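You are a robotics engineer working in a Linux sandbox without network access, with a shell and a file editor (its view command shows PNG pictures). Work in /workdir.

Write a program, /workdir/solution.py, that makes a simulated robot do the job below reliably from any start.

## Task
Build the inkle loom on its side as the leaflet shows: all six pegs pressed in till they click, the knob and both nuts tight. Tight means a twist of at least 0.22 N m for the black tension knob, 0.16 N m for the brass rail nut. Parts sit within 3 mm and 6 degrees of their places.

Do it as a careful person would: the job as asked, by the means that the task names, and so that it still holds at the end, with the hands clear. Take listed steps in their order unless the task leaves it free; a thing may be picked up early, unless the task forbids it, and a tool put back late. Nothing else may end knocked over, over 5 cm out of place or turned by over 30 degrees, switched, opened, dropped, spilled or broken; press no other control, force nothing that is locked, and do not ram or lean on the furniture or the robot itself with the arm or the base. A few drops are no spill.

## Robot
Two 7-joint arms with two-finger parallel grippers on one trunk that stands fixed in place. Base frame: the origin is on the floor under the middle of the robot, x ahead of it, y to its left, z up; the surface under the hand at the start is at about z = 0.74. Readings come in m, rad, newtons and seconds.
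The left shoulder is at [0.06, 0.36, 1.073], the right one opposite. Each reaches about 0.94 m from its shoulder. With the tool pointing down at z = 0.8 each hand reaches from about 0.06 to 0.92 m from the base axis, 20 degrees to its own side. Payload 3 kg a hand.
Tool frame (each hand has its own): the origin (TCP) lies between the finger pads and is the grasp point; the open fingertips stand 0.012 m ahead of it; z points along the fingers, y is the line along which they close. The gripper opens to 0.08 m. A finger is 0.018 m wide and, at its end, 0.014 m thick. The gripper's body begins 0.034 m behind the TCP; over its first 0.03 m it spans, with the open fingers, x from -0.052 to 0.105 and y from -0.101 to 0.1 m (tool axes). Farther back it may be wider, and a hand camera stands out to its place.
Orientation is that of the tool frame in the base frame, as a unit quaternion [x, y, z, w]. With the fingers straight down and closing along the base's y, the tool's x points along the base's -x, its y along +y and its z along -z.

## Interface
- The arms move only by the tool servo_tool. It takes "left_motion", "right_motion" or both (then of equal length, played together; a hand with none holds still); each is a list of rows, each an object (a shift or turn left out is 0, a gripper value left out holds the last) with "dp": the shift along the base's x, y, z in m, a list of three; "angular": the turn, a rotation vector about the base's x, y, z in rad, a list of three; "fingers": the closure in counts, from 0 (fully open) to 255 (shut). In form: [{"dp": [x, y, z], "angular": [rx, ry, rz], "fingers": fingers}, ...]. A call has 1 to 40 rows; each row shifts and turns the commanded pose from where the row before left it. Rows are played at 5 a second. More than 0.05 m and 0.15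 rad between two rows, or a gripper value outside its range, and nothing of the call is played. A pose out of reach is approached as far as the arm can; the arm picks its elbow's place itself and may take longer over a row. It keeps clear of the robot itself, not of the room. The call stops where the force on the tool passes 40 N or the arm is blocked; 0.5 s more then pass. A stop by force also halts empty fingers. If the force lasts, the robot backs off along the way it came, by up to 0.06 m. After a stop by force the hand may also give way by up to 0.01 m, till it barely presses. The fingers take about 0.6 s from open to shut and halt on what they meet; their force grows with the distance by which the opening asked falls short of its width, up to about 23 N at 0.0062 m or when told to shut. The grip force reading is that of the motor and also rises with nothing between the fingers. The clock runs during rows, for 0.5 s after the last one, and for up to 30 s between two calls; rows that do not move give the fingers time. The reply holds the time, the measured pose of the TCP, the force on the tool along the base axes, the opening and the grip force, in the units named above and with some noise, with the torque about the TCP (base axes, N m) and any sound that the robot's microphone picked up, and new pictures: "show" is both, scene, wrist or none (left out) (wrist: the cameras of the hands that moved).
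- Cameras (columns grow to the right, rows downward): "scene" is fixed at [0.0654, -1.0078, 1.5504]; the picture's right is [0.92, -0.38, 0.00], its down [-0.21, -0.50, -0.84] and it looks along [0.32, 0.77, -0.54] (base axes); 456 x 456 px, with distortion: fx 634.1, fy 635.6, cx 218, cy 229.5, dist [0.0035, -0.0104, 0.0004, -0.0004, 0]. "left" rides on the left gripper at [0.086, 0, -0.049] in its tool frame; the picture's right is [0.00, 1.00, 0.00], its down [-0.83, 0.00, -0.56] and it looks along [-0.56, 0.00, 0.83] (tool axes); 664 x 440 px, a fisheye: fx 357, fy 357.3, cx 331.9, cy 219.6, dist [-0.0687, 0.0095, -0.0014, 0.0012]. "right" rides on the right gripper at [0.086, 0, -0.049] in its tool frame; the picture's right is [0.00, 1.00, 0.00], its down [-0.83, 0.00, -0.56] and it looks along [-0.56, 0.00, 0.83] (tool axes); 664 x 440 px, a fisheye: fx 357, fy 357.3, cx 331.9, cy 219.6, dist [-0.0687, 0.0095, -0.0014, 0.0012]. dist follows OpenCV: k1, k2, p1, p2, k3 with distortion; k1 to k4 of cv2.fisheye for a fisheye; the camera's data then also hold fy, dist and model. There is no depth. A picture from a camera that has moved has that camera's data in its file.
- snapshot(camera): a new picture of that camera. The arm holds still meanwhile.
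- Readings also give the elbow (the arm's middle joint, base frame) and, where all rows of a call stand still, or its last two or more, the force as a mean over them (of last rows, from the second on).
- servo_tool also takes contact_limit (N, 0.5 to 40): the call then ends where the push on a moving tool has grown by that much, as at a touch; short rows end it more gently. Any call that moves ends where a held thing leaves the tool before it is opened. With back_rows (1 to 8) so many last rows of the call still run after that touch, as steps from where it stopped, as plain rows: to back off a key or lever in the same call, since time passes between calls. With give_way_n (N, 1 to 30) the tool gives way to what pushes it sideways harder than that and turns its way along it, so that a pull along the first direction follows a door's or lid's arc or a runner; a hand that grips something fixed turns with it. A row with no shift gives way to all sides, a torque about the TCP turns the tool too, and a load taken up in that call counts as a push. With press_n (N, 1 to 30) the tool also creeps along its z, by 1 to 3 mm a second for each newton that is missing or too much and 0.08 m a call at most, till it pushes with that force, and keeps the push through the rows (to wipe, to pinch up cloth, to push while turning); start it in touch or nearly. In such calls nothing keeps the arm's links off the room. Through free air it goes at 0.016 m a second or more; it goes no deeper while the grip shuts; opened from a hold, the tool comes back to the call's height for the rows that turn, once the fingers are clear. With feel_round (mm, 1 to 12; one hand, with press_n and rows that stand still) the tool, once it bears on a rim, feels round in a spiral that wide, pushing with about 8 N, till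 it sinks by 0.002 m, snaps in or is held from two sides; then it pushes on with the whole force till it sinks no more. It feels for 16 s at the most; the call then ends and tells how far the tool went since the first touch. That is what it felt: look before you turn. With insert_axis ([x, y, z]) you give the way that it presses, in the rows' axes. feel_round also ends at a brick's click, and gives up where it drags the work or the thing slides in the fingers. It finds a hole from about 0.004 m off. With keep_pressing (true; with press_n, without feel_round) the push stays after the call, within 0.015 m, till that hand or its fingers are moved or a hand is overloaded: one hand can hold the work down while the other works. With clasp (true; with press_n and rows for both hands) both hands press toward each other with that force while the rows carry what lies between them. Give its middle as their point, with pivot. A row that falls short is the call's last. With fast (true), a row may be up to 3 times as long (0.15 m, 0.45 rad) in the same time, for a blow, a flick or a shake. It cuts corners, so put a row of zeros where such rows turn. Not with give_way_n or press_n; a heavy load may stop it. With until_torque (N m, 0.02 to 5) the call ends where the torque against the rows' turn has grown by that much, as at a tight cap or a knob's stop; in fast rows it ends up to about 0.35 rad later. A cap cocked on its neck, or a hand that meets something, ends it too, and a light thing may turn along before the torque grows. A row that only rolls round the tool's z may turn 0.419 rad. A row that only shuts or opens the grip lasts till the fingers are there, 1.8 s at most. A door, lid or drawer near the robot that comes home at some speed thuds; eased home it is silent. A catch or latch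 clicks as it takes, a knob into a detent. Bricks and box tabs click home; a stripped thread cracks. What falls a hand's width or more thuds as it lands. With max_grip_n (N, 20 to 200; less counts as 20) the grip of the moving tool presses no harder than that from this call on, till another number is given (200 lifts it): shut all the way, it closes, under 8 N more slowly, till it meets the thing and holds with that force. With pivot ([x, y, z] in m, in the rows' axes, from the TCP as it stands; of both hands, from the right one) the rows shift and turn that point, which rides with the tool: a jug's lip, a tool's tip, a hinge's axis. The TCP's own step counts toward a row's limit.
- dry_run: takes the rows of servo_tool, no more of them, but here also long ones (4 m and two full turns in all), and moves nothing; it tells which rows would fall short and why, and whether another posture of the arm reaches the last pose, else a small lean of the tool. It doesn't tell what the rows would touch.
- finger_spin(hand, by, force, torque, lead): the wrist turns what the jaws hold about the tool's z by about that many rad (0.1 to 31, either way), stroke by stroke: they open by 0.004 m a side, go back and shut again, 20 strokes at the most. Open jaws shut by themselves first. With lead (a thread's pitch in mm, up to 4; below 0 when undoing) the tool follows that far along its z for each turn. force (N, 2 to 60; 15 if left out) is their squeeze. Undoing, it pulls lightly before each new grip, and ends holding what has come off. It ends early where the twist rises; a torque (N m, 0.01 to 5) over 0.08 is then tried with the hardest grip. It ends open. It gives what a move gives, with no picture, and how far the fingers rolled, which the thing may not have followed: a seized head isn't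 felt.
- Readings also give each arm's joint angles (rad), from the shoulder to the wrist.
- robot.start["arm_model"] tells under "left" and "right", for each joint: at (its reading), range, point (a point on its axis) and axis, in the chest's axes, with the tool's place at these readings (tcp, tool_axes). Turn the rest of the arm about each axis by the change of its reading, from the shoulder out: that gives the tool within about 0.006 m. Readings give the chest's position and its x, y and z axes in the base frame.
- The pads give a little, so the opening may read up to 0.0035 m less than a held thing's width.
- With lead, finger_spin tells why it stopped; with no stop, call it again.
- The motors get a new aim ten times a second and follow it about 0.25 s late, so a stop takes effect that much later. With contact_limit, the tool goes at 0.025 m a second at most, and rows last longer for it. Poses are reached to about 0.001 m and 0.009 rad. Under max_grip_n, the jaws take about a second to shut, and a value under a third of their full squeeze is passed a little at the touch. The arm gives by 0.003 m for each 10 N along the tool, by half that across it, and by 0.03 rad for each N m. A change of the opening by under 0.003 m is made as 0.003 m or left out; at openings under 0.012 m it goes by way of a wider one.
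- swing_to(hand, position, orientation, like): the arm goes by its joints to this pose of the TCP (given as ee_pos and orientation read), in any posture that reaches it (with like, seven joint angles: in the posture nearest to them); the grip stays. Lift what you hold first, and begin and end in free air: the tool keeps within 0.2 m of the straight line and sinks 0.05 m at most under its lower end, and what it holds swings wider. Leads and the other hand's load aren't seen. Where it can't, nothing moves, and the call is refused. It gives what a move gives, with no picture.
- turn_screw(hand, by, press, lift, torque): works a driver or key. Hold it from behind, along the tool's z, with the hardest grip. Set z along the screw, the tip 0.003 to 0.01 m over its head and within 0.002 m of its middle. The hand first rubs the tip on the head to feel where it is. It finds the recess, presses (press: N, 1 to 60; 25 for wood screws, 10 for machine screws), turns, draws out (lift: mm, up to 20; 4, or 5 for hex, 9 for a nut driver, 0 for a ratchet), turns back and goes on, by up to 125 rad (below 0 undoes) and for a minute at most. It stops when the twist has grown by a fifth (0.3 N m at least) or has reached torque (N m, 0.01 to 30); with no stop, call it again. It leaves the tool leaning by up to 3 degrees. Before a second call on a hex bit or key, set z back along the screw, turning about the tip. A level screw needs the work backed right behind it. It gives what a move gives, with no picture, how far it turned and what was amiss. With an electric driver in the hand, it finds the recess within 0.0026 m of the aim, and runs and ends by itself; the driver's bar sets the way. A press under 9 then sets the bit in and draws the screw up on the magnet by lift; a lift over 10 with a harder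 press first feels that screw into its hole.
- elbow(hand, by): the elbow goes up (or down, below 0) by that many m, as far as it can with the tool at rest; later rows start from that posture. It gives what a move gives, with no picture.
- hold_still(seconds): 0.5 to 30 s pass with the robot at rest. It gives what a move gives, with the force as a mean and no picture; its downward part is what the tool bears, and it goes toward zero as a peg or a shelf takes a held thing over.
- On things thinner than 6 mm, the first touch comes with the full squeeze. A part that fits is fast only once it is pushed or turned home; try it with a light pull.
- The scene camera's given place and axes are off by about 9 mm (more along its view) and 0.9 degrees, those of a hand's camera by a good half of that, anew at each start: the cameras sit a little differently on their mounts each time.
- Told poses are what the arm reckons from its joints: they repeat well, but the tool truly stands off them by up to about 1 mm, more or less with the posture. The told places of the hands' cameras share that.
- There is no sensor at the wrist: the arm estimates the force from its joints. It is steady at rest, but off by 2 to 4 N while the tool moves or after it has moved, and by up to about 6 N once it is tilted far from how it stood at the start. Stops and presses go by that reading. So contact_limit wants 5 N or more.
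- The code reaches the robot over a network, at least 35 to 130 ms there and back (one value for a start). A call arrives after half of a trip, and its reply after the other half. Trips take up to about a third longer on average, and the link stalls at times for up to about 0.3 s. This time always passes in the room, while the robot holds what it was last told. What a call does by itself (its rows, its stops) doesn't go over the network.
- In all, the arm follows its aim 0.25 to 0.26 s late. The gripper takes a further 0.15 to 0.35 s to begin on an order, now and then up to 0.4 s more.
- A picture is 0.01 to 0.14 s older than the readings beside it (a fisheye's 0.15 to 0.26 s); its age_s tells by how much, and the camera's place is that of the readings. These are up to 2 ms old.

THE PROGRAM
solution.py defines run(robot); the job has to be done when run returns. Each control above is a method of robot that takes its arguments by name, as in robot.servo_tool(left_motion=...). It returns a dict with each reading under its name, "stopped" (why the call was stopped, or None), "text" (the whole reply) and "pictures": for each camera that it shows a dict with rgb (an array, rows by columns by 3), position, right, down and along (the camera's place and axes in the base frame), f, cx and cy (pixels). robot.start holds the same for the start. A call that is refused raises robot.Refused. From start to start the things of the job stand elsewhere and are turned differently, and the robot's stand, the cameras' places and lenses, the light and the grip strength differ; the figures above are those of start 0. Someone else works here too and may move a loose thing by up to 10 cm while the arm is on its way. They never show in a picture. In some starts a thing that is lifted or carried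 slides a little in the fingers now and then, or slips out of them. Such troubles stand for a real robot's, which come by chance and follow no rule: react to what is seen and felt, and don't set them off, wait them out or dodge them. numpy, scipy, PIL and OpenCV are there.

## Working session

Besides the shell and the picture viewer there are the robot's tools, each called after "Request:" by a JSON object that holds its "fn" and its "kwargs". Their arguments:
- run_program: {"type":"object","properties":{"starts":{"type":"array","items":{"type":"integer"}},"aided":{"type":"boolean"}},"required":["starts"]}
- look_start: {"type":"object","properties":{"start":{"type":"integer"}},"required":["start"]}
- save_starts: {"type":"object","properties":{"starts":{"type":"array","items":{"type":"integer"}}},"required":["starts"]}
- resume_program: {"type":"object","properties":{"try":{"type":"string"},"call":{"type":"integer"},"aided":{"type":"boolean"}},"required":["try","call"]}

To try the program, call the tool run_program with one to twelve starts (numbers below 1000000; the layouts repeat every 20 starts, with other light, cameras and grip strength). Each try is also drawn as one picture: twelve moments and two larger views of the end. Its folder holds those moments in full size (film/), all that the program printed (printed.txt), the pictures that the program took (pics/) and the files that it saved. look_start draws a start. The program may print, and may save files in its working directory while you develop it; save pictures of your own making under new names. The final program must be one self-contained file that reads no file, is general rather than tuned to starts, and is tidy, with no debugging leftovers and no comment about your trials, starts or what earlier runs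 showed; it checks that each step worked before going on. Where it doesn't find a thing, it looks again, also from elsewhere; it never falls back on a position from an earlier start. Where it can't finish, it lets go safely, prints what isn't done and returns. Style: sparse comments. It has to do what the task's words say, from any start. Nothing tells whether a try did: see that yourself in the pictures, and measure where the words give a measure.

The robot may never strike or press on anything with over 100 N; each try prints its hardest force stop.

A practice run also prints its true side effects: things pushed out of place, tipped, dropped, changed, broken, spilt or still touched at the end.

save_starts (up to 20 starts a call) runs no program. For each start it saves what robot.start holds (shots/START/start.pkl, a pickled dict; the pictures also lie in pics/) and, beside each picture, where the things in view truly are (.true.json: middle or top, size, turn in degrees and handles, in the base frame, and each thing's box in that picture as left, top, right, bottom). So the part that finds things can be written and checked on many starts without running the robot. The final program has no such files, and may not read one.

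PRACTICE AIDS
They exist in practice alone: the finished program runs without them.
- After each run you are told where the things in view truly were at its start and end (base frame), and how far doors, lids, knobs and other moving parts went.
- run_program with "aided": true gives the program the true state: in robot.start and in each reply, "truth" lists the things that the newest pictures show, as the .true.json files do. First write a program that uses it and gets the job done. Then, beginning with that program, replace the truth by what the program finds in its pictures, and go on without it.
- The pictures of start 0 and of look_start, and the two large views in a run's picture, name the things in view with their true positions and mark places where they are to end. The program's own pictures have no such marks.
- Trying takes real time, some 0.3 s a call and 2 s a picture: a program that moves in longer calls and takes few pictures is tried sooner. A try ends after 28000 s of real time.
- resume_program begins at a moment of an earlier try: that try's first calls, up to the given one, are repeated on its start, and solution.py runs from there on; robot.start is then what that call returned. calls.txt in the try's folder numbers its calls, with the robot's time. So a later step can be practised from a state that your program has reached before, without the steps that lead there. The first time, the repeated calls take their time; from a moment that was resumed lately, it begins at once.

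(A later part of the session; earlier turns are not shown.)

```bash
cd /workdir && cat src/3_vision.py src/4_arm.py
```

```text
# ---------------------------------------------------------------- pictures

CAMERA = np.array([0.086, 0.0, -0.049])
GAZE = np.array([-0.5625, 0.0, 0.8268])
BOARD_TONE = np.array([-0.22, -0.19, -0.5])
SILHOUETTE, CREASE, BORE = range(3)


class Lens:
    """What is learnt of one camera: its mounting error (a shift, then a turn) and its grey."""

    def __init__(self):
        self.error, self.grey = np.zeros(6), None


class View:
    """A picture of a hand's fisheye camera."""

    def __init__(self, picture, hand, lens):
        self.picture, self.hand, self.lens = picture, hand, lens
        axes = np.array([picture["right"], picture["down"], picture["along"]]).T
        self.told = pose(picture["position"], rot(rotvec(axes)))
        self.focal = np.array([picture["f"], picture["fy"]])
        self.middle = np.array([picture["cx"], picture["cy"]])
        self.bend = np.append(picture["dist"][3::-1], 1)
        self.rgb = picture["rgb"].astype(np.float32)
        if lens.grey is None:
            spots = self.project(np.mgrid[0.35:0.66:0.004, -0.3:0.3:0.004, BOARD_Z:1][..., 0].T)
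            seen = tones(sample(cv2.blur(self.rgb, (5, 5)), spots)[self.shows(spots)])
            lens.grey = np.median(seen[seen[:, 0] < np.percentile(seen[:, 0], 40)], 0) - BOARD_TONE

    @property
    def T(self):
        return self.told @ pose(self.lens.error[:3], rot(self.lens.error[3:]))

    def project(self, points):
        q = apply(inverse(self.T), points)
        r = length(q[..., :2]) + 1e-12
        theta = np.arctan2(r, q[..., 2])
        return self.middle + self.focal * q[..., :2] * (theta * np.polyval(self.bend, theta ** 2) / r)[..., None]

    def rays(self, pixels):
        q = (np.asarray(pixels, float) - self.middle) / self.focal
        theta = bent = length(q)
        for _ in range(8):
            theta = bent / np.polyval(self.bend, theta ** 2)
        return np.concatenate([unit(q) * np.sin(theta)[..., None], np.cos(theta)[..., None]], -1) @ self.T[:3, :3].T

    def on_level(self, pixels, z):
        rays, eye = self.rays(pixels), self.T[:3, 3]
        return eye + rays * ((z - eye[2]) / np.minimum(rays[..., 2:], -0.01))

    def pixels(self):
        return np.mgrid[:self.rgb.shape[1], :self.rgb.shape[0]].T

    def shows(self, pixels, margin=6):
        size = np.array(self.rgb.shape[1::-1])
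        inside = ((pixels > margin) & (pixels < size - 1 - margin)).all(-1)
        return inside & (length((pixels - self.middle) / self.focal) < 0.95)

    def mask(self, things, grow=0):
        image = np.zeros(self.rgb.shape[:2], np.uint8)
        for thing in things:
            for solid in thing.shape.solids:
                pixels = self.project(apply(thing.T, surface_points(solid, 0.03)))
                pixels = pixels[length((pixels - self.middle) / self.focal) < 1.3]
                if len(pixels):
                    cv2.fillConvexPoly(image, cv2.convexHull(np.int32(pixels * 8)), 1, shift=3)
        return cv2.dilate(image, np.ones((2 * grow + 1,) * 2)) > 0

    def fingers(self):
        return self.mask([Thing(Shape("fingers", self.hand.shape.solids[:6]), self.hand.T)], 8)

    def likeness(self, stuff):
        return likeness(stuff, tones(cv2.GaussianBlur(self.rgb, (0, 0), 1.0)) - self.lens.grey)


def sample(image, pixels):
    pixels = pixels.astype(np.float32)
    return cv2.remap(image, pixels[..., 0], pixels[..., 1], cv2.INTER_LINEAR, borderMode=cv2.BORDER_REPLICATE)


def tones(rgb):
    """Red over green, blue over green and brightness, all as logarithms."""
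    red, green, blue = np.moveaxis(np.log(rgb + 4), -1, 0)
    return np.stack([red - green, blue - green, green], -1)


def ramp(x, zero, one):
    return np.clip((x - zero) / (one - zero), 0, 1)


def likeness(stuff, tone):
    red, blue, light = np.moveaxis(tone, -1, 0)
    if stuff == "green":
        return ramp(red, -0.06, -0.14)
    brass = ramp(blue - 0.2 * light, -0.5, -0.68)
    if stuff == "brass":
        return brass
    if stuff in ("wood", "dark wood"):
        dark = ramp(0.5 * red + 0.8 * blue - 0.35 * light, -0.1, 0.02)
        return ramp(red, 0.07, 0.16) * (dark if stuff == "dark wood" else (1 - dark) * (1 - brass))
    neutral = ramp(red, -0.13, -0.05) * ramp(red, 0.2, 0.12) * ramp(blue, -0.3, -0.16)
    return neutral * (ramp(light, -0.35, -0.6) if stuff == "black" else ramp(light, -0.6, -0.2))


# ---------------------------------------------------------------- fitting shapes to edges

def circle(radius, spacing):
    turn = np.linspace(0, 2 * np.pi, max(12, int(6.3 * radius / spacing)), endpoint=False)
    return np.stack([np.cos(turn), np.sin(turn), 0 * turn], 1)


def outline(shape, eye, spacing):
    """Points on the edges that face the eye: place, tangent, outward way, kind and stuff."""
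    found = []

    def add(points, tangent, outward, kind, stuff):
        found.append([np.broadcast_to(v, (len(points), *size))
                      for v, size in ((points, [3]), (tangent, [3]), (outward, [3]), (kind, []), (stuff, []))])

    def along(half):
        count = max(1, int(2 * half / spacing))
        return half * ((2 * np.arange(count)[:, None] + 1) / count - 1)

    for centre, half, is_round, stuff in shape.solids:
        e = eye - centre
        if stuff == "plain":
            continue
        if is_round:
            radial = circle(half[0], spacing)
            side = radial @ e > half[0]
            for cap in (Z, -Z):
                face = cap @ e > half[2]
                r = radial[side | face]
                add(centre + r * half[0] + cap * half[2], np.cross(Z, r), r + cap, (side & face)[side | face] * CREASE, stuff)
            for sign in (1, -1) if length(e[:2]) > half[0] else ():
                r = rot(Z * (heading(e) + sign * np.arccos(half[0] / length(e[:2]))))[:, 0]
                add(centre + r * half[0] + Z * along(half[2]), Z, r, SILHOUETTE, stuff)
            continue
        for tangent, a, b in ((X, Y, Z), (Y, Z, X), (Z, X, Y)):
            for m, n in product((a, -a), (b, -b)):
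                facing = [face @ e > abs(face @ half) for face in (m, n)]
                if any(facing):
                    add(centre + (m + n) * half + tangent * along(tangent @ half), tangent, m + n, all(facing) * CREASE, stuff)
    for centre, radius, facing in shape.bores:
        if facing * unit(eye - centre)[2] > 0.25:
            radial = circle(radius, spacing / 1.5)
            add(centre + radial * radius, np.cross(Z, radial), -radial, BORE, shape.solids[0].stuff)
    return [np.concatenate(column) for column in zip(*found)]


def match_edges(view, thing, others, width):
    """For each visible edge point: its place on the thing, the way across, where the picture has it and how surely."""
    T, eye = thing.T, view.T[:3, 3]
    size = thing.shape.solids[0].half.max()
    spacing = max(length(T[:3, 3] - eye), 0.09) / view.focal[0] * (3 if size < 0.06 else 6)
    local, tangent, outward, kind, stuff = outline(thing.shape, apply(inverse(T), eye), spacing)
    points, tangent, outward = apply(T, local), tangent @ T[:3, :3].T, outward @ T[:3, :3].T
    across = unit(np.cross(points - eye, tangent))
    across *= np.sign((across * outward).sum(1))[:, None]
    pixels, depth = view.project(points), length(points - eye)
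    scene = Scene([thing, view.hand, *others]).toward(eye, points)
    reach, behind = scene.cast(eye, unit(points + 0.9 * MM * across - eye))
    keep = view.shows(pixels) & (reach > depth - 3 * MM)
    keep &= ~((kind == SILHOUETTE) & (behind == stuff) & (reach < depth + 4 * MM))
    keep &= abs((unit(points - eye) * tangent).sum(1)) < 0.97
    kind = np.where((kind == SILHOUETTE) & (behind == stuff), CREASE, kind)
    local, points, tangent, across, pixels, kind, stuff = (
        v[keep] for v in (local, points, tangent, across, pixels, kind, stuff))
    if not len(local):
        return local, pixels, pixels, np.zeros(0), kind
    run = unit(view.project(points + tangent * 1e-4) - pixels)
    normal = run[:, ::-1] * [1, -1]
    normal *= np.sign(((view.project(points + across * 1e-4) - pixels) * normal).sum(1))[:, None]
    steps = np.arange(-width - 3, width + 4)
    line = pixels[:, None] + steps[:, None] * normal[:, None]
    rgb = np.mean([sample(view.rgb, line + s * run[:, None]) for s in (-1.8, -0.6, 0.6, 1.8)], 0)
    change = (rgb[:, 3:-1] - rgb[:, 1:-3] + 0.3 * (rgb[:, 4:] - rgb[:, :-4])) / (rgb.mean(1, keepdims=True) + 12)
    brighter = change.mean(2)
    step = np.sqrt(brighter ** 2 + 5 * ((change - brighter[..., None]) ** 2).sum(2))
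    before, peak, after = step[:, :-2], step[:, 1:-1], step[:, 2:]
    tone, like = tones(rgb) - view.lens.grey, np.zeros(rgb.shape[:2])
    for name in set(stuff):
        like[stuff == name] = likeness(name, tone[stuff == name])
    inside, outside = (like[:, :-6] + like[:, 1:-5]) / 2, (like[:, 6:] + like[:, 5:-1]) / 2
    apt = np.choose(kind[:, None], [(0.2 + 0.8 * inside) * (1 - 0.7 * outside),
                                    0.1 + 0.5 * inside * outside,
                                    (0.4 + 0.6 * inside) * (brighter[:, 1:-1] < 0)])
    score = apt * (peak >= np.maximum(before, after)) * peak ** 2 / (peak ** 2 + 0.15 ** 2)
    best = np.arange(len(score)), (score * np.exp(-0.5 * (steps[3:-3] / width) ** 2)).argmax(1)
    offset = steps[3:-3][best[1]] + np.clip((after - before) / (2 * (2 * peak - before - after) + 1e-9), -0.5, 0.5)[best]
    return local, normal, pixels + offset[:, None] * normal, score[best], kind


def fit(thing, views, others, slack, widths=(6, 4, 2), lens=False):
    """Moves the thing onto its edges in the pictures and returns how well they agree, from 0 to 1.

    slack tells how far it may be off: shifts in mm and turns in degrees, in its parent's axes.
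    """
    axes = np.eye(3) if thing.parent is None else thing.parent.T[:3, :3]
    sigma = np.array([*slack, 6, 6, 6, 0.6, 0.6, 0.6]) * np.tile([MM] * 3 + [np.pi / 180] * 3, 2) + 1e-7
    count, moved = 12 if lens else 6, np.append(np.zeros(6), views[0].lens.error)
    for width in widths:
        matches = [match_edges(view, thing, others, width) for view in views]
        weight, kind = (np.concatenate([m[k] for m in matches]) for k in (3, 4))
        if len(weight) < 12:
            return 0.0
        for _ in range(3):
            rows, misses = [], []
            for view, (local, normal, seen, *_) in zip(views, matches):
                points, camera = apply(thing.T, local), view.T
                spots = view.project(points[:, None] + np.eye(4, 3, -1) * 1e-5)
                pull = ((spots[:, 1:] - spots[:, :1]) @ normal[..., None])[..., 0] * 1e5
                misses.append(((seen - spots[:, 0]) * normal).sum(1))
                rows.append(np.hstack([pull @ axes, np.cross(points - thing.position, pull) @ axes,
                                       -pull @ camera[:3, :3], -np.cross(points - camera[:3, 3], pull) @ camera[:3, :3]]))
            J, miss = np.vstack(rows)[:, :count], np.concatenate(misses)
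            w = weight / (1 + (miss / (0.3 * width)) ** 2) * np.where(kind == BORE, 3, 1) / (0.5 * width) ** 2
            step = np.linalg.solve(J.T @ (J * w[:, None]) + np.diag(sigma[:count] ** -2.0),
                                   J.T @ (w * miss) - (moved / sigma ** 2)[:count])
            moved[:count] += step
            thing.put(pose(thing.position + axes @ step[:3], rot(axes @ step[3:6]) @ thing.T[:3, :3]), thing.parent)
            if lens:
                views[0].lens.error = moved[6:].copy()
    return float((weight * np.exp(-0.5 * (miss / 1.2) ** 2)).sum() / np.where(kind == CREASE, 0.6, 1).sum())


def quality(thing, view, others):
    return fit(thing.copy(), [view], others, [0] * 6, (2,))


# ---------------------------------------------------------------- finding things

def find_flat(shape, views, z, yaws, hidden=(), allowed=None):
    """The pose at which a flat thing's footprint best matches its colour, and that match."""
    cell, band, corner = 0.003, 6, np.array([0.05, -0.9])
    grid = np.mgrid[corner[0]:1.05:cell, corner[1]:0.9:cell, z:z + 0.5][..., 0].transpose(1, 2, 0)
    total, weight = np.zeros(grid.shape[:2]), np.full(grid.shape[:2], 1e-6)
    for view in views:
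        pixels = view.project(grid)
        free = sample(np.float32(~(view.fingers() | view.mask(hidden, 2))), pixels) * view.shows(pixels)
        free = free / length(grid - view.T[:3, 3]) ** 4
        total += free * (sample(np.float32(view.likeness(shape.solids[0].stuff)), pixels) - 0.3)
        weight += free
    chart = np.float32(total / weight if allowed is None else np.where(allowed(grid), total / weight, -0.3))
    plates = [s for s in shape.solids if not s.round]
    radius = int(max(length(abs(s.centre) + s.half) for s in plates) / cell) + band
    best = (-1, None)
    for yaw in yaws:
        inner = np.zeros((2 * radius + 1,) * 2, np.uint8)
        for plate in plates:
            corners = (surface_points(plate, 9) @ rot(Z * yaw).T)[:, 1::-1] / cell + radius
            cv2.fillConvexPoly(inner, cv2.convexHull(np.int32(corners * 8)), 1, shift=3)
        disc = cv2.getStructuringElement(cv2.MORPH_ELLIPSE, (2 * band + 1,) * 2)
        outer, inner = cv2.dilate(inner, disc) - inner, inner - cv2.erode(inner, disc)
        score = cv2.filter2D(chart, -1, np.float32(inner / inner.sum() - outer / outer.sum()), borderType=cv2.BORDER_CONSTANT)
        at = np.unravel_index(score.argmax(), score.shape)
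        if score[at] > best[0]:
            best = score[at], pose(grid[at], rot(Z * yaw))
    return best[1], best[0]


def fit_best(thing, nudges, views, others, slack, widths=(6, 4, 2)):
    """Fits from several first poses and keeps the best."""
    trials = [Thing(thing.shape, None).put(T, thing.parent) for T in nudges]
    qualities = [fit(trial, views, others, slack, widths) for trial in trials]
    thing.local = trials[np.argmax(qualities)].local
    return max(qualities)


def blobs(view, shape, known, z):
    """Places at height z of the patches that have the shape's colour and about its size, with their likelihood."""
    like = view.likeness(shape.solids[0].stuff)
    free = view.shows(view.pixels()) & ~view.fingers() & ~view.mask(known, 2)
    mask = cv2.morphologyEx(np.uint8((like > 0.5) & free), cv2.MORPH_OPEN, np.ones((4, 4)))
    count, labels, stats, middles = cv2.connectedComponentsWithStats(mask)
    width, height = 2 * shape.solids[0].half[1:]
    found = []
    for k in range(1, count):
        place = view.on_level(middles[k], z)
        area = stats[k, 4] * (length(place - view.T[:3, 3]) / view.focal[0]) ** 2 / (0.8 * width * max(width, height))
        if 0.2 < area < 3:
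            found.append((place, like[labels == k].mean() * min(area, 1, 1.5 / area)))
    return found


def overlap(thing, view, like, known):
    """How well the thing's silhouette covers its colour, from 0 to 1."""
    mask = view.mask([thing])
    near = (cv2.dilate(np.uint8(mask), np.ones((17, 17))) > 0) & ~(known & ~mask)
    return like[mask].sum() / (mask.sum() + like[near & ~mask].sum() + 1e-6)


def crossing(views, pixels, near):
    """The point where the pixels' sight lines meet, drawn weakly toward near."""
    normal, right = 1e-3 * np.eye(3), 1e-3 * near
    for view, pixel in zip(views, pixels):
        ray = view.rays(pixel)
        across = np.eye(3) - np.outer(ray, ray)
        normal, right = normal + across, right + across @ view.T[:3, 3]
    return np.linalg.solve(normal, right)


def darkest_spot(view, shape, place):
    scale = view.focal[0] / length(place - view.T[:3, 3])
    light, size = tones(view.rgb)[..., 2], shape.bores[0].radius * scale
    contrast = cv2.GaussianBlur(light, (0, 0), 1.5 * size) - cv2.GaussianBlur(light, (0, 0), 0.5 * size)
    contrast[length(view.pixels() - view.project(place)) > shape.solids[0].half.max() * scale] = 0
    return np.unravel_index(contrast.argmax(), contrast.shape)[::-1]


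def recognise(shape, views, guess, others):
    """Finds a round part near the guess, however it lies. Returns it and how well it fits."""
    stuff = shape.solids[0].stuff
    alike = [thing for thing in others if thing.shape.solids[0].stuff == stuff]
    seen = [[place for place, _ in blobs(view, shape, alike, guess[2]) if length(place - guess) < 0.05] for view in views]
    pixels = [view.project(min(places, key=lambda place: length(place - guess), default=guess)) for view, places in zip(views, seen)]
    middle = crossing(views, pixels, guess)
    colours = [(view, view.likeness(stuff), view.mask(alike, 2)) for view in views]

    def cover(thing):
        return np.mean([overlap(thing, *colour) for colour in colours])

    def turns(tilts):
        return [rot(Z * yaw) @ rot(Y * tilt) for tilt in np.radians(tilts)
                for yaw in np.radians(np.arange(0, 360, 30 if 0 < tilt < 3 else 360))]

    trials = []
    for axes in turns({"sleeve": (0, 90), "washer": (0,), "peg": (90,)}.get(shape.name, (0, 45, 90, 180))):
        thing = Thing(shape, pose(middle - axes @ shape.solids[0].centre, axes))
        centres = [view.pixels()[view.mask([thing])] for view in views]
        if all(len(c) for c in centres):
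            trials.append(thing.put(shifted(thing.T, middle - crossing(views, [c.mean(0) for c in centres], middle))))
    groups = [trials]
    if shape.name in ("knob", "nut"):
        mouth = crossing(views, [darkest_spot(view, shape, middle) for view in views], middle)
        groups.append([Thing(shape, pose(mouth - axes @ shape.bores[int(axes[2, 2] < 0)].centre, axes)) for axes in turns((0, 25, 180))])
    scored = [(0.0, Thing(shape, pose(guess)))]
    for group in groups:
        for thing in sorted(group, key=lambda thing: -cover(thing) - (abs(thing.axis[2]) > 0.99))[:7]:
            edges = fit(thing, views, others, (6, 6, 6, 20, 20, 20), (6, 4, 3, 2))
            scored.append((edges * np.sqrt(cover(thing)), thing))
    score, thing = max(scored, key=lambda pair: pair[0])
    tilt = angle(thing.axis, Z)
    error = tilt - np.round(tilt / (np.pi / 2)) * np.pi / 2
    level = Thing(shape, pose(thing.position, rot(unit(np.cross(thing.axis, Z)) * error) @ thing.T[:3, :3]))
    if abs(error) < 0.3:
        level_score = fit(level, views, others, (4, 4, 4, 0, 0, 10), (4, 3, 2)) * np.sqrt(cover(level))
        if level_score > 0.9 * score or abs(error) < 0.04:
            return level, level_score
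    return thing, score


# ---------------------------------------------------------------- arms

class Chain:
    """Kinematics of one arm, for many postures at once."""

    def __init__(self, model, chest):
        self.rest = np.array(model["at"])
        self.low, self.high = np.array(model["range"]).T
        self.points = apply(chest, model["point"])
        self.axes = unit(np.array(model["axis"]) @ chest[:3, :3].T)
        self.tool = chest @ pose(model["tcp"], rot(rotvec(np.array(model["tool_axes"]).T)))
        self.shoulder = self.points[0]

    def forward(self, q):
        T, axes, points = np.tile(np.eye(4), (len(q), 1, 1)), [], []
        for axis, point, turn in zip(self.axes, self.points, (q - self.rest).T):
            axes.append(T[:, :3, :3] @ axis)
            points.append(T[:, :3, :3] @ point + T[:, :3, 3])
            step = np.tile(np.eye(4), (len(q), 1, 1))
            step[:, :3, :3] = rot(turn[:, None] * axis)
            step[:, :3, 3] = point - step[:, :3, :3] @ point
            T = T @ step
        return T @ self.tool, np.stack(axes, 1), np.stack(points, 1)

    def solve(self, goals, seed=None):
        """Joint angles with the elbow up, and how far (rad) they stay from any limit."""
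        goals = np.array(goals)
        q = np.tile([0.0, 0.1, 0.0, 2.0, 0.0, 1.0, 0.0] if seed is None else seed, (len(goals), 1))
        if seed is None:
            wrist = goals[:, :3, 3] - 0.2 * goals[:, :3, 2] - self.shoulder
            q[:, 0] = heading(wrist.T) * np.sign(self.axes[0, 2])
            T, axes, _ = self.forward(q)
            swing = np.einsum("nji,nj->ni", T[:, :3, :3], goals[:, :3, 1])
            middle = (self.low[6] + self.high[6]) / 2
            roll = np.arctan2(-swing[:, 0], swing[:, 1]) * np.sign((axes[:, 6] * T[:, :3, 2]).sum(1))
            q[:, 6] = middle + wrap(roll - middle)
        for k in range(24):
            T, axes, points = self.forward(q)
            miss = np.hstack([goals[:, :3, 3] - T[:, :3, 3],
                              0.3 * rotvec(goals[:, :3, :3] @ T[:, :3, :3].transpose(0, 2, 1))])
            J = np.concatenate([np.cross(axes, T[:, None, :3, 3] - points), 0.3 * axes], 2)
            pull = -0.3 * q * [0, 0, 1, 0, 0, 0, 0] * (k < 16)
            rest = miss - np.einsum("nji,nj->ni", J, pull)
            step = pull + (J @ np.linalg.solve(J.transpose(0, 2, 1) @ J + 1e-4 * np.eye(6), rest[..., None]))[..., 0]
            q = np.clip(q + step / np.maximum(1, abs(step).max(1) / 0.4)[:, None], self.low, self.high)
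        room = np.minimum(np.minimum(q - self.low, self.high - q).min(1), q[:, 3] - 0.6)
        return q, np.where(length(miss) < 0.001, room, -1.0)


class Arm:
    def __init__(self, robot, side, readings):
        self.robot, self.side, self.readings = robot, side, readings
        chest = pose(readings["chest position"], np.array(readings["chest axes"]).T)
        self.chain = Chain(readings["arm_model"][side], chest)
        self.lens = Lens()
        self.load = None

    def read(self, name):
        return np.array(self.readings[f"{self.side}_{name}"], float)

    @property
    def T(self):
        return pose(self.read("ee_pos"), Rotation.from_quat(self.read("orientation")).as_matrix())

    @property
    def opening(self):
        return float(self.read("width"))

    @property
    def push(self):
        return self.read("wrist_force")[2]

    def call(self, control, **arguments):
        reply = getattr(self.robot, control)(**arguments)
        self.readings.update(reply)
        if self.load and (self.opening < 0.008 or "left the tool" in (reply["stopped"] or "")):
            part, self.load = self.load, None
            part.put(pose([*part.position[:2], BOARD_Z]))
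            raise Trouble(f"the {part.shape.name} slipped out of the fingers")
        return reply

    def play(self, rows, may_stop=False, **options):
        for first in range(0, len(rows), 40):
            reply = self.call("servo_tool", **{self.side + "_motion": rows[first:first + 40]}, **options)
            if reply["stopped"] and not may_stop:
                raise Trouble(f"the {self.side} hand was stopped on its way")
            if reply["stopped"]:
                break
        return reply

    def line(self, goal, step=0.035):
        """Poses along the straight way to the goal."""
        shift, turn = goal[:3, 3] - self.T[:3, 3], rotvec(goal[:3, :3] @ self.T[:3, :3].T)
        count = int(max(length(shift) / step, length(turn) / 0.13)) + 1
        return [pose(self.T[:3, 3] + s * shift, rot(s * turn) @ self.T[:3, :3]) for s in np.arange(1, count + 1) / count]

    def rows(self, poses):
        return [{"dp": (b[:3, 3] - a[:3, 3]).tolist(), "angular": rotvec(b[:3, :3] @ a[:3, :3].T).tolist()}
                for a, b in zip([self.T] + poses, poses)]

    def move(self, goal, step=0.035, **options):
        return self.play(self.rows(self.line(goal, step)), **options)

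    def shift(self, by, step=0.035, **options):
        return self.move(shifted(self.T, by), step, **options)

    def creep(self, goal):
        """Moves slowly, and gives up at a touch."""
        self.move(goal, 0.005, contact_limit=10)

    def settle(self, goal, tip=np.zeros(3), slew=0.012):
        """Trims the pose until this point of the tool is where the goal has it."""
        for _ in range(6):
            miss = apply(goal, tip) - apply(self.T, tip)
            turn = rotvec(goal[:3, :3] @ self.T[:3, :3].T)
            if length(turn) > 0.012:
                self.move(goal)
            elif length(miss[:2]) > 0.3 * MM or abs(miss[2]) > 0.8 * MM or abs(turn[2]) > slew:
                self.play([{"dp": (0.8 * miss).tolist(), "angular": [0, 0, 0.8 * turn[2]]}])
            else:
                return

    def lower(self, distance, step=0.002):
        """Goes down until it has gone that far or bears on something; tells whether it does."""
        goal = self.T[2, 3] - distance
        while True:
            before = self.T[2, 3]
            if not self.shift(Z * (goal - before), step, may_stop=True, contact_limit=5)["stopped"]:
                return self.T[2, 3] > goal + 2 * MM
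            if before - self.T[2, 3] < MM:
                return True

    def press(self, force):
        """Pushes down step by step until something clicks or the push has grown to the force."""
        idle, clicked, start = self.push, False, self.T[:3, 3]
        for _ in range(int(force / 2) + 6):
            clicked = "snap" in self.shift([*0.5 * (start - self.T[:3, 3])[:2], -2 * MM])["text"]
            if clicked or self.push - idle > force:
                break
        self.shift(Z * max(0, self.push - idle) / 2000)
        return clicked

    def open(self, width):
        row = [{"fingers": int(np.clip(255 * (1 - width / 0.08), 0, 255))}]
        if self.play(row, may_stop=True)["stopped"]:
            self.shift(Z * MM)
            self.play(row)

    def rest(self, seconds=0.5):
        return self.call("hold_still", seconds=seconds)

    def swing(self, goal, joints):
        quaternion = Rotation.from_matrix(goal[:3, :3]).as_quat()
        return self.call("swing_to", hand=self.side, position=goal[:3, 3].tolist(),
                         orientation=quaternion.tolist(), like=joints.tolist())

    def points(self):
        """Points on the hand and its load, in the tool's frame."""
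        points = hand_skin(round(self.opening, 3))
        return np.vstack([*points, apply(self.load.local, skin(self.load.shape))] if self.load else points)
```

```bash
cd /workdir && cat src/5_cell.py src/6_bench.py
```

```text
# ---------------------------------------------------------------- moving and looking

class Cell:
    """The two arms and what is known of the things before them."""

    def __init__(self, robot):
        self.robot = robot
        readings = dict(robot.start)
        self.arms = self.left, self.right = Arm(robot, "left", readings), Arm(robot, "right", readings)
        self.board = Thing(BOARD, pose([0.5, 0, BOARD_Z]))
        self.floor = Thing(FLOOR, pose(), self.board)
        self.things = [self.floor, Thing(LEAFLET, pose([0.185, 0, -0.01], rot(Y * 0.6)), self.board)]

    def nearest(self, point):
        return self.left if point[1] > 0.02 else self.right

    def others(self, *without):
        return [thing for thing in self.things if thing not in without]

    def obstacles(self, *without):
        return Scene(self.others(self.left.load, self.right.load, *without))

    def rate(self, arm, poses, openings, *without):
        """How much room the joints and the hand have at each pose; negative where it can't be used."""
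        raised = [shifted(T, Z * max(0, 0.98 - T[2, 3])) for T in poses]
        room = np.minimum(arm.chain.solve(poses)[1], arm.chain.solve(raised)[1])
        floor, scene = Scene([self.floor]), self.obstacles(self.floor, *without)
        merit = np.full(len(poses), -1.0)
        for k in np.flatnonzero(room > 0.18):
            fingers, body = (apply(poses[k], points) for points in hand_skin(*openings))
            if floor.clearance(fingers) > MM and floor.clearance(body) > 3 * MM:
                gap = min(scene.clearance(fingers) - 2 * MM, scene.clearance(body) - 5 * MM, 15 * MM)
                merit[k] = min(room[k], 0.7) + 40 * gap if gap > 0 else -1
        return merit

    def park(self, arm):
        side = np.sign(arm.chain.shoulder[1])
        if abs(arm.T[1, 3]) < 0.6 or arm.T[2, 3] < 1:
            self.cross(arm, pose([0.36, 0.64 * side, 1.03], hand_axes(0.7 * side)))

    def travel(self, arm, goal):
        self.park(self.right if arm is self.left else self.left)
        self.cross(arm, goal)

    def cross(self, arm, goal):
        """Goes up, across above everything, and down."""
        points, scene = arm.points(), self.obstacles()
        joints, room = arm.chain.solve([goal])
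        if room[0] < 0:
            raise Trouble("a place is out of reach")

        def turning(count):
            share = np.arange(count + 1)[:, None] / count
            return arm.chain.forward(arm.read("joint angles") * (1 - share) + joints * share)[0][:, :3, :3]

        turns = turning(40)
        level = SAFE_Z - (points @ turns[:, 2].T).min()
        speed = length(rotvec(turns[1:] @ turns[:-1].transpose(0, 2, 1))).max() * 40
        count = int(max(length(goal[:3, 3] - arm.T[:3, 3]) / 0.04, speed / 0.13)) + 1
        for level in level + np.arange(0, 0.13, 0.03):
            start, end = (shifted(T, Z * max(0, level - T[2, 3])) for T in (arm.T, goal))
            way = [pose(*pair) for pair in zip(np.linspace(start[:3, 3], end[:3, 3], count + 1), turning(count))][1:]
            if all(scene.clearance(apply(T, points)) > 0.015 for T in way):
                break
        if start[2, 3] > arm.T[2, 3] + 2 * MM:
            arm.move(start, 0.025)
        sparse = arm.rows(way[::-1][::len(way) // 40 + 1][::-1])
        if "fall short" in self.robot.dry_run(**{arm.side + "_motion": sparse})["text"]:
            arm.shift(Z * max(0, level + 0.05 - arm.T[2, 3]))
            arm.swing(shifted(goal, Z * max(0, level + 0.05 - goal[2, 3])), joints[0])
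        else:
            arm.play(arm.rows(way))
        slow = max(0, LOW_Z - apply(goal, points)[:, 2].min())
        arm.move(shifted(goal, Z * slow), 0.025)
        if slow:
            arm.creep(goal)

    def snap(self, arm):
        arm.rest(0.5)
        picture = self.robot.snapshot(camera=arm.side)["pictures"][arm.side]
        return View(picture, Thing(hand_shape(arm.opening), arm.T), arm.lens)

    def look(self, arm, target, distance, yaw=0.0, pitch=0.3):
        """A picture of the target from about the given direction; yaw counts from the arm's own heading."""
        yaw += heading(target - arm.chain.shoulder)
        choices = sorted(product(np.arange(-6, 7) * 0.3, (0, -0.2, 0.2, -0.5), (0, 0.02, 0.05, 0.09, 0.14)),
                         key=lambda c: abs(c[0]) + 2 * abs(c[1]) + 10 * c[2])
        goals = []
        for turn, tip, back in choices:
            axes = hand_axes(yaw + turn, max(pitch + tip, -0.3))
            goals.append(pose(target - axes @ (GAZE * (distance + back) + CAMERA), axes))
        points, scene = arm.points(), self.obstacles()
        for goal, room in zip(goals, arm.chain.solve(goals)[1]):
            hand = apply(goal, points)
            if room > 0.2 and hand[:, 2].min() > LOW_Z and scene.clearance(hand) > 0.02:
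                self.travel(arm, goal)
                return self.snap(arm)
        raise Trouble("there is no place to look from")


# ---------------------------------------------------------------- keeping track of the kit

SEEN = 0.3
PLATES = {BOARD: (BOARD_Z, range(-12, 13, 2), 0.3), FRAME: (FRAME_Z, range(0, 360, 4), 0.42),
          HOLDER: (0.768, range(0, 180, 3), 0.42), RAIL: (0.764, range(0, 180, 3), 0.55)}


class Bench(Cell):
    """Finds the parts and follows where they are."""

    def __init__(self, robot):
        super().__init__(robot)
        self.frame, self.holder, self.rail = (Thing(shape, pose()) for shape in (FRAME, HOLDER, RAIL))
        self.small = self.washer, self.sleeve, self.knob, *self.nuts = [
            Thing(shape, pose()) for shape in (WASHER, SLEEVE, KNOB, NUT, NUT)]
        self.pegs = [Thing(PEG, pose(np.array([*at, 79]) * MM), self.holder) for at in SOCKETS]
        self.things += [self.frame, self.holder, self.rail, *self.small, *self.pegs]

    def within(self, points):
        """Whether the points lie where this kit is laid out."""
        x, y = np.moveaxis(apply(inverse(self.board.T), points)[..., :2], -1, 0)
        return (-0.22 < x) & (x < 0.2) & (-0.6 < y) & (y < 0.53)

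    def overview(self, arm, spot):
        return self.look(arm, spot, 0.4, -heading(spot - arm.chain.shoulder), 0.5)

    def scans(self, near):
        """Pictures from above, from one place after another, beginning near the given point."""
        spots = [apply(self.board.T, [x, y, 0]) for y in (0, -0.33, 0.33) for x in (0.03, -0.08)]
        for spot in sorted(spots, key=lambda spot: length(spot - near)):
            yield self.overview(self.nearest(spot), spot)

    def survey(self):
        views = []
        for view in self.scans(self.board.position):
            views.append(view)
            if self.match(self.board, views) and self.match(self.frame, views):
                break
        else:
            raise Trouble("the frame on its board is not in sight")
        for arm, y in ((self.right, -0.33), (self.left, 0.33)):
            views.append(self.overview(arm, apply(self.board.T, [0.03, y, 0])))
            self.calibrate(arm)
        for plate in (self.board, self.holder, self.rail):
            self.match(plate, views)
        for part in self.small:
            places = [(place, score - length(place - view.T[:3, 3])) for view in views for place, score in self.candidates(part, view)]
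            if places:
                part.put(pose(max(places, key=lambda pair: pair[1])[0]))

    def calibrate(self, arm):
        """Learns how the hand's camera is mounted, from views of the frame."""
        for _ in range(3):
            middle = apply(self.frame.T, [0.02, 0.07, 0])
            views = [self.look(arm, middle, *way) for way in
                     ((0.26, -1.7, 0.1), (0.22, -0.9, 0.6), (0.3, 0, -0.1), (0.22, 0.7, 0.6), (0.25, 1.5, 0.1))]
            arm.lens.error = np.zeros(6)
            fit(self.frame, views, [], (20, 20, 0.3, 0, 0, 6), (20, 12, 8, 5, 3, 2), lens=True)
            if min(quality(self.frame, view, []) for view in views) > 0.45:
                return
            arm.lens.error = np.zeros(6)
            self.find_plate(self.frame)
        raise Trouble("the camera could not be checked on the frame")

    def match(self, plate, views):
        """Finds a flat thing in the pictures; tells whether it is there."""
        z, yaws, least = PLATES[plate.shape]
        hidden = [self.holder] if plate is self.rail else []
        T, score = find_flat(plate.shape, views, z, np.radians(yaws), hidden, None if plate is self.board else self.within)
        if score > least:
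            fit(plate.put(T), views, self.others(plate), (15, 15, 0.3, 0, 0, 4), (12, 8, 5, 3, 2))
        return score > least

    def find_plate(self, plate):
        if not any(self.match(plate, [view]) for view in self.scans(plate.position)):
            raise Trouble(f"the {plate.shape.name} is not in sight")

    def candidates(self, part, view):
        """Where the picture has something that may be this part."""
        stuff = part.shape.solids[0].stuff
        known = [thing for thing in self.others(part, self.floor)
                 if any(solid.stuff == stuff for solid in thing.shape.solids) or thing in (self.frame, self.holder)]
        z = 0.78 if part is self.sleeve else 0.76
        return [pair for pair in blobs(view, part.shape, known, z) if self.within(pair[0] - 0.025 * X)]

    def examine(self, part):
        """Looks at a loose round part from two sides, and at its neighbours; tells whether it is there."""
        target, arm = part.position, self.nearest(part.position)
        views = [self.look(arm, target, 0.2, yaw, -0.2) for yaw in (-0.9, 0.9)]
        found = []
        for thing in [part] + [thing for thing in self.small if thing.parent is None and thing is not part]:
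            places = [(min(length(place - thing.position), 0.05) - 0.02 * score, place)
                      for view in views for place, score in self.candidates(thing, view)]
            guess = min(places, key=lambda pair: pair[0], default=(0, thing.position))[1]
            if length(guess - target) < 0.14:
                seen, score = recognise(thing.shape, views, guess, self.others(thing))
                if score > SEEN and self.sunk(seen) < 0.012:
                    found.append(thing.put(shifted(seen.T, Z * self.sunk(seen) * (0 < self.sunk(seen) < 0.004))))
        return part in found

    def sunk(self, part):
        """How deep the part would lie in the surface under its middle."""
        level = 1 - Scene([self.floor]).cast(np.array([*part.position[:2], 1]), -Z[None])[0][0]
        return level - apply(part.T, skin(part.shape))[:, 2].min()

    def find(self, part):
        """Brings the pose of a loose round part up to date, searching for it if need be."""
        before = part.position
        if self.within(before) and self.examine(part):
            if length(part.position - before) < 0.04 or self.examine(part):
                return
        for view in self.scans(before):
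            places = sorted(self.candidates(part, view), key=lambda pair: length(pair[0] - before) - 0.3 * pair[1])
            if any(self.examine(part.put(pose(place))) for place, _ in places[:2]):
                return
        part.put(pose())
        raise Trouble(f"the {part.shape.name} is not in sight")

    def find_rail(self):
        for _ in range(2):
            rail, arm = self.rail, self.nearest(self.rail.position)
            if self.within(rail.position):
                ahead = wrap(2 * heading(rail.T[:3, 1])) / 2 - heading(rail.position - arm.chain.shoulder)
                views = [self.look(arm, rail.position, 0.25, ahead + yaw, pitch) for yaw, pitch in ((0, 0.6), (-1, 0.2))]
                self.match(rail, views)
                starts = [rail.T @ pose(axes=rot(X * roll)) for roll in (0, -0.4, 0.4)]
                if fit_best(rail, starts, views, self.others(rail), (10, 10, 10, 20, 20, 20), (12, 8, 5, 3, 2)) > 0.5:
                    return
            self.find_plate(rail)
        raise Trouble("the rail is not clearly seen")

    def sight_frame(self, view):
        """Follows the frame in a close picture."""
        frame = self.frame.copy()
        if fit(frame, [view], self.others(self.frame), (4, 4, 0.5, 0, 0, 2), (12, 7, 4, 2)) < 0.4:
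            raise Trouble("the frame is not where it was")
        self.frame.put(frame.T)
```

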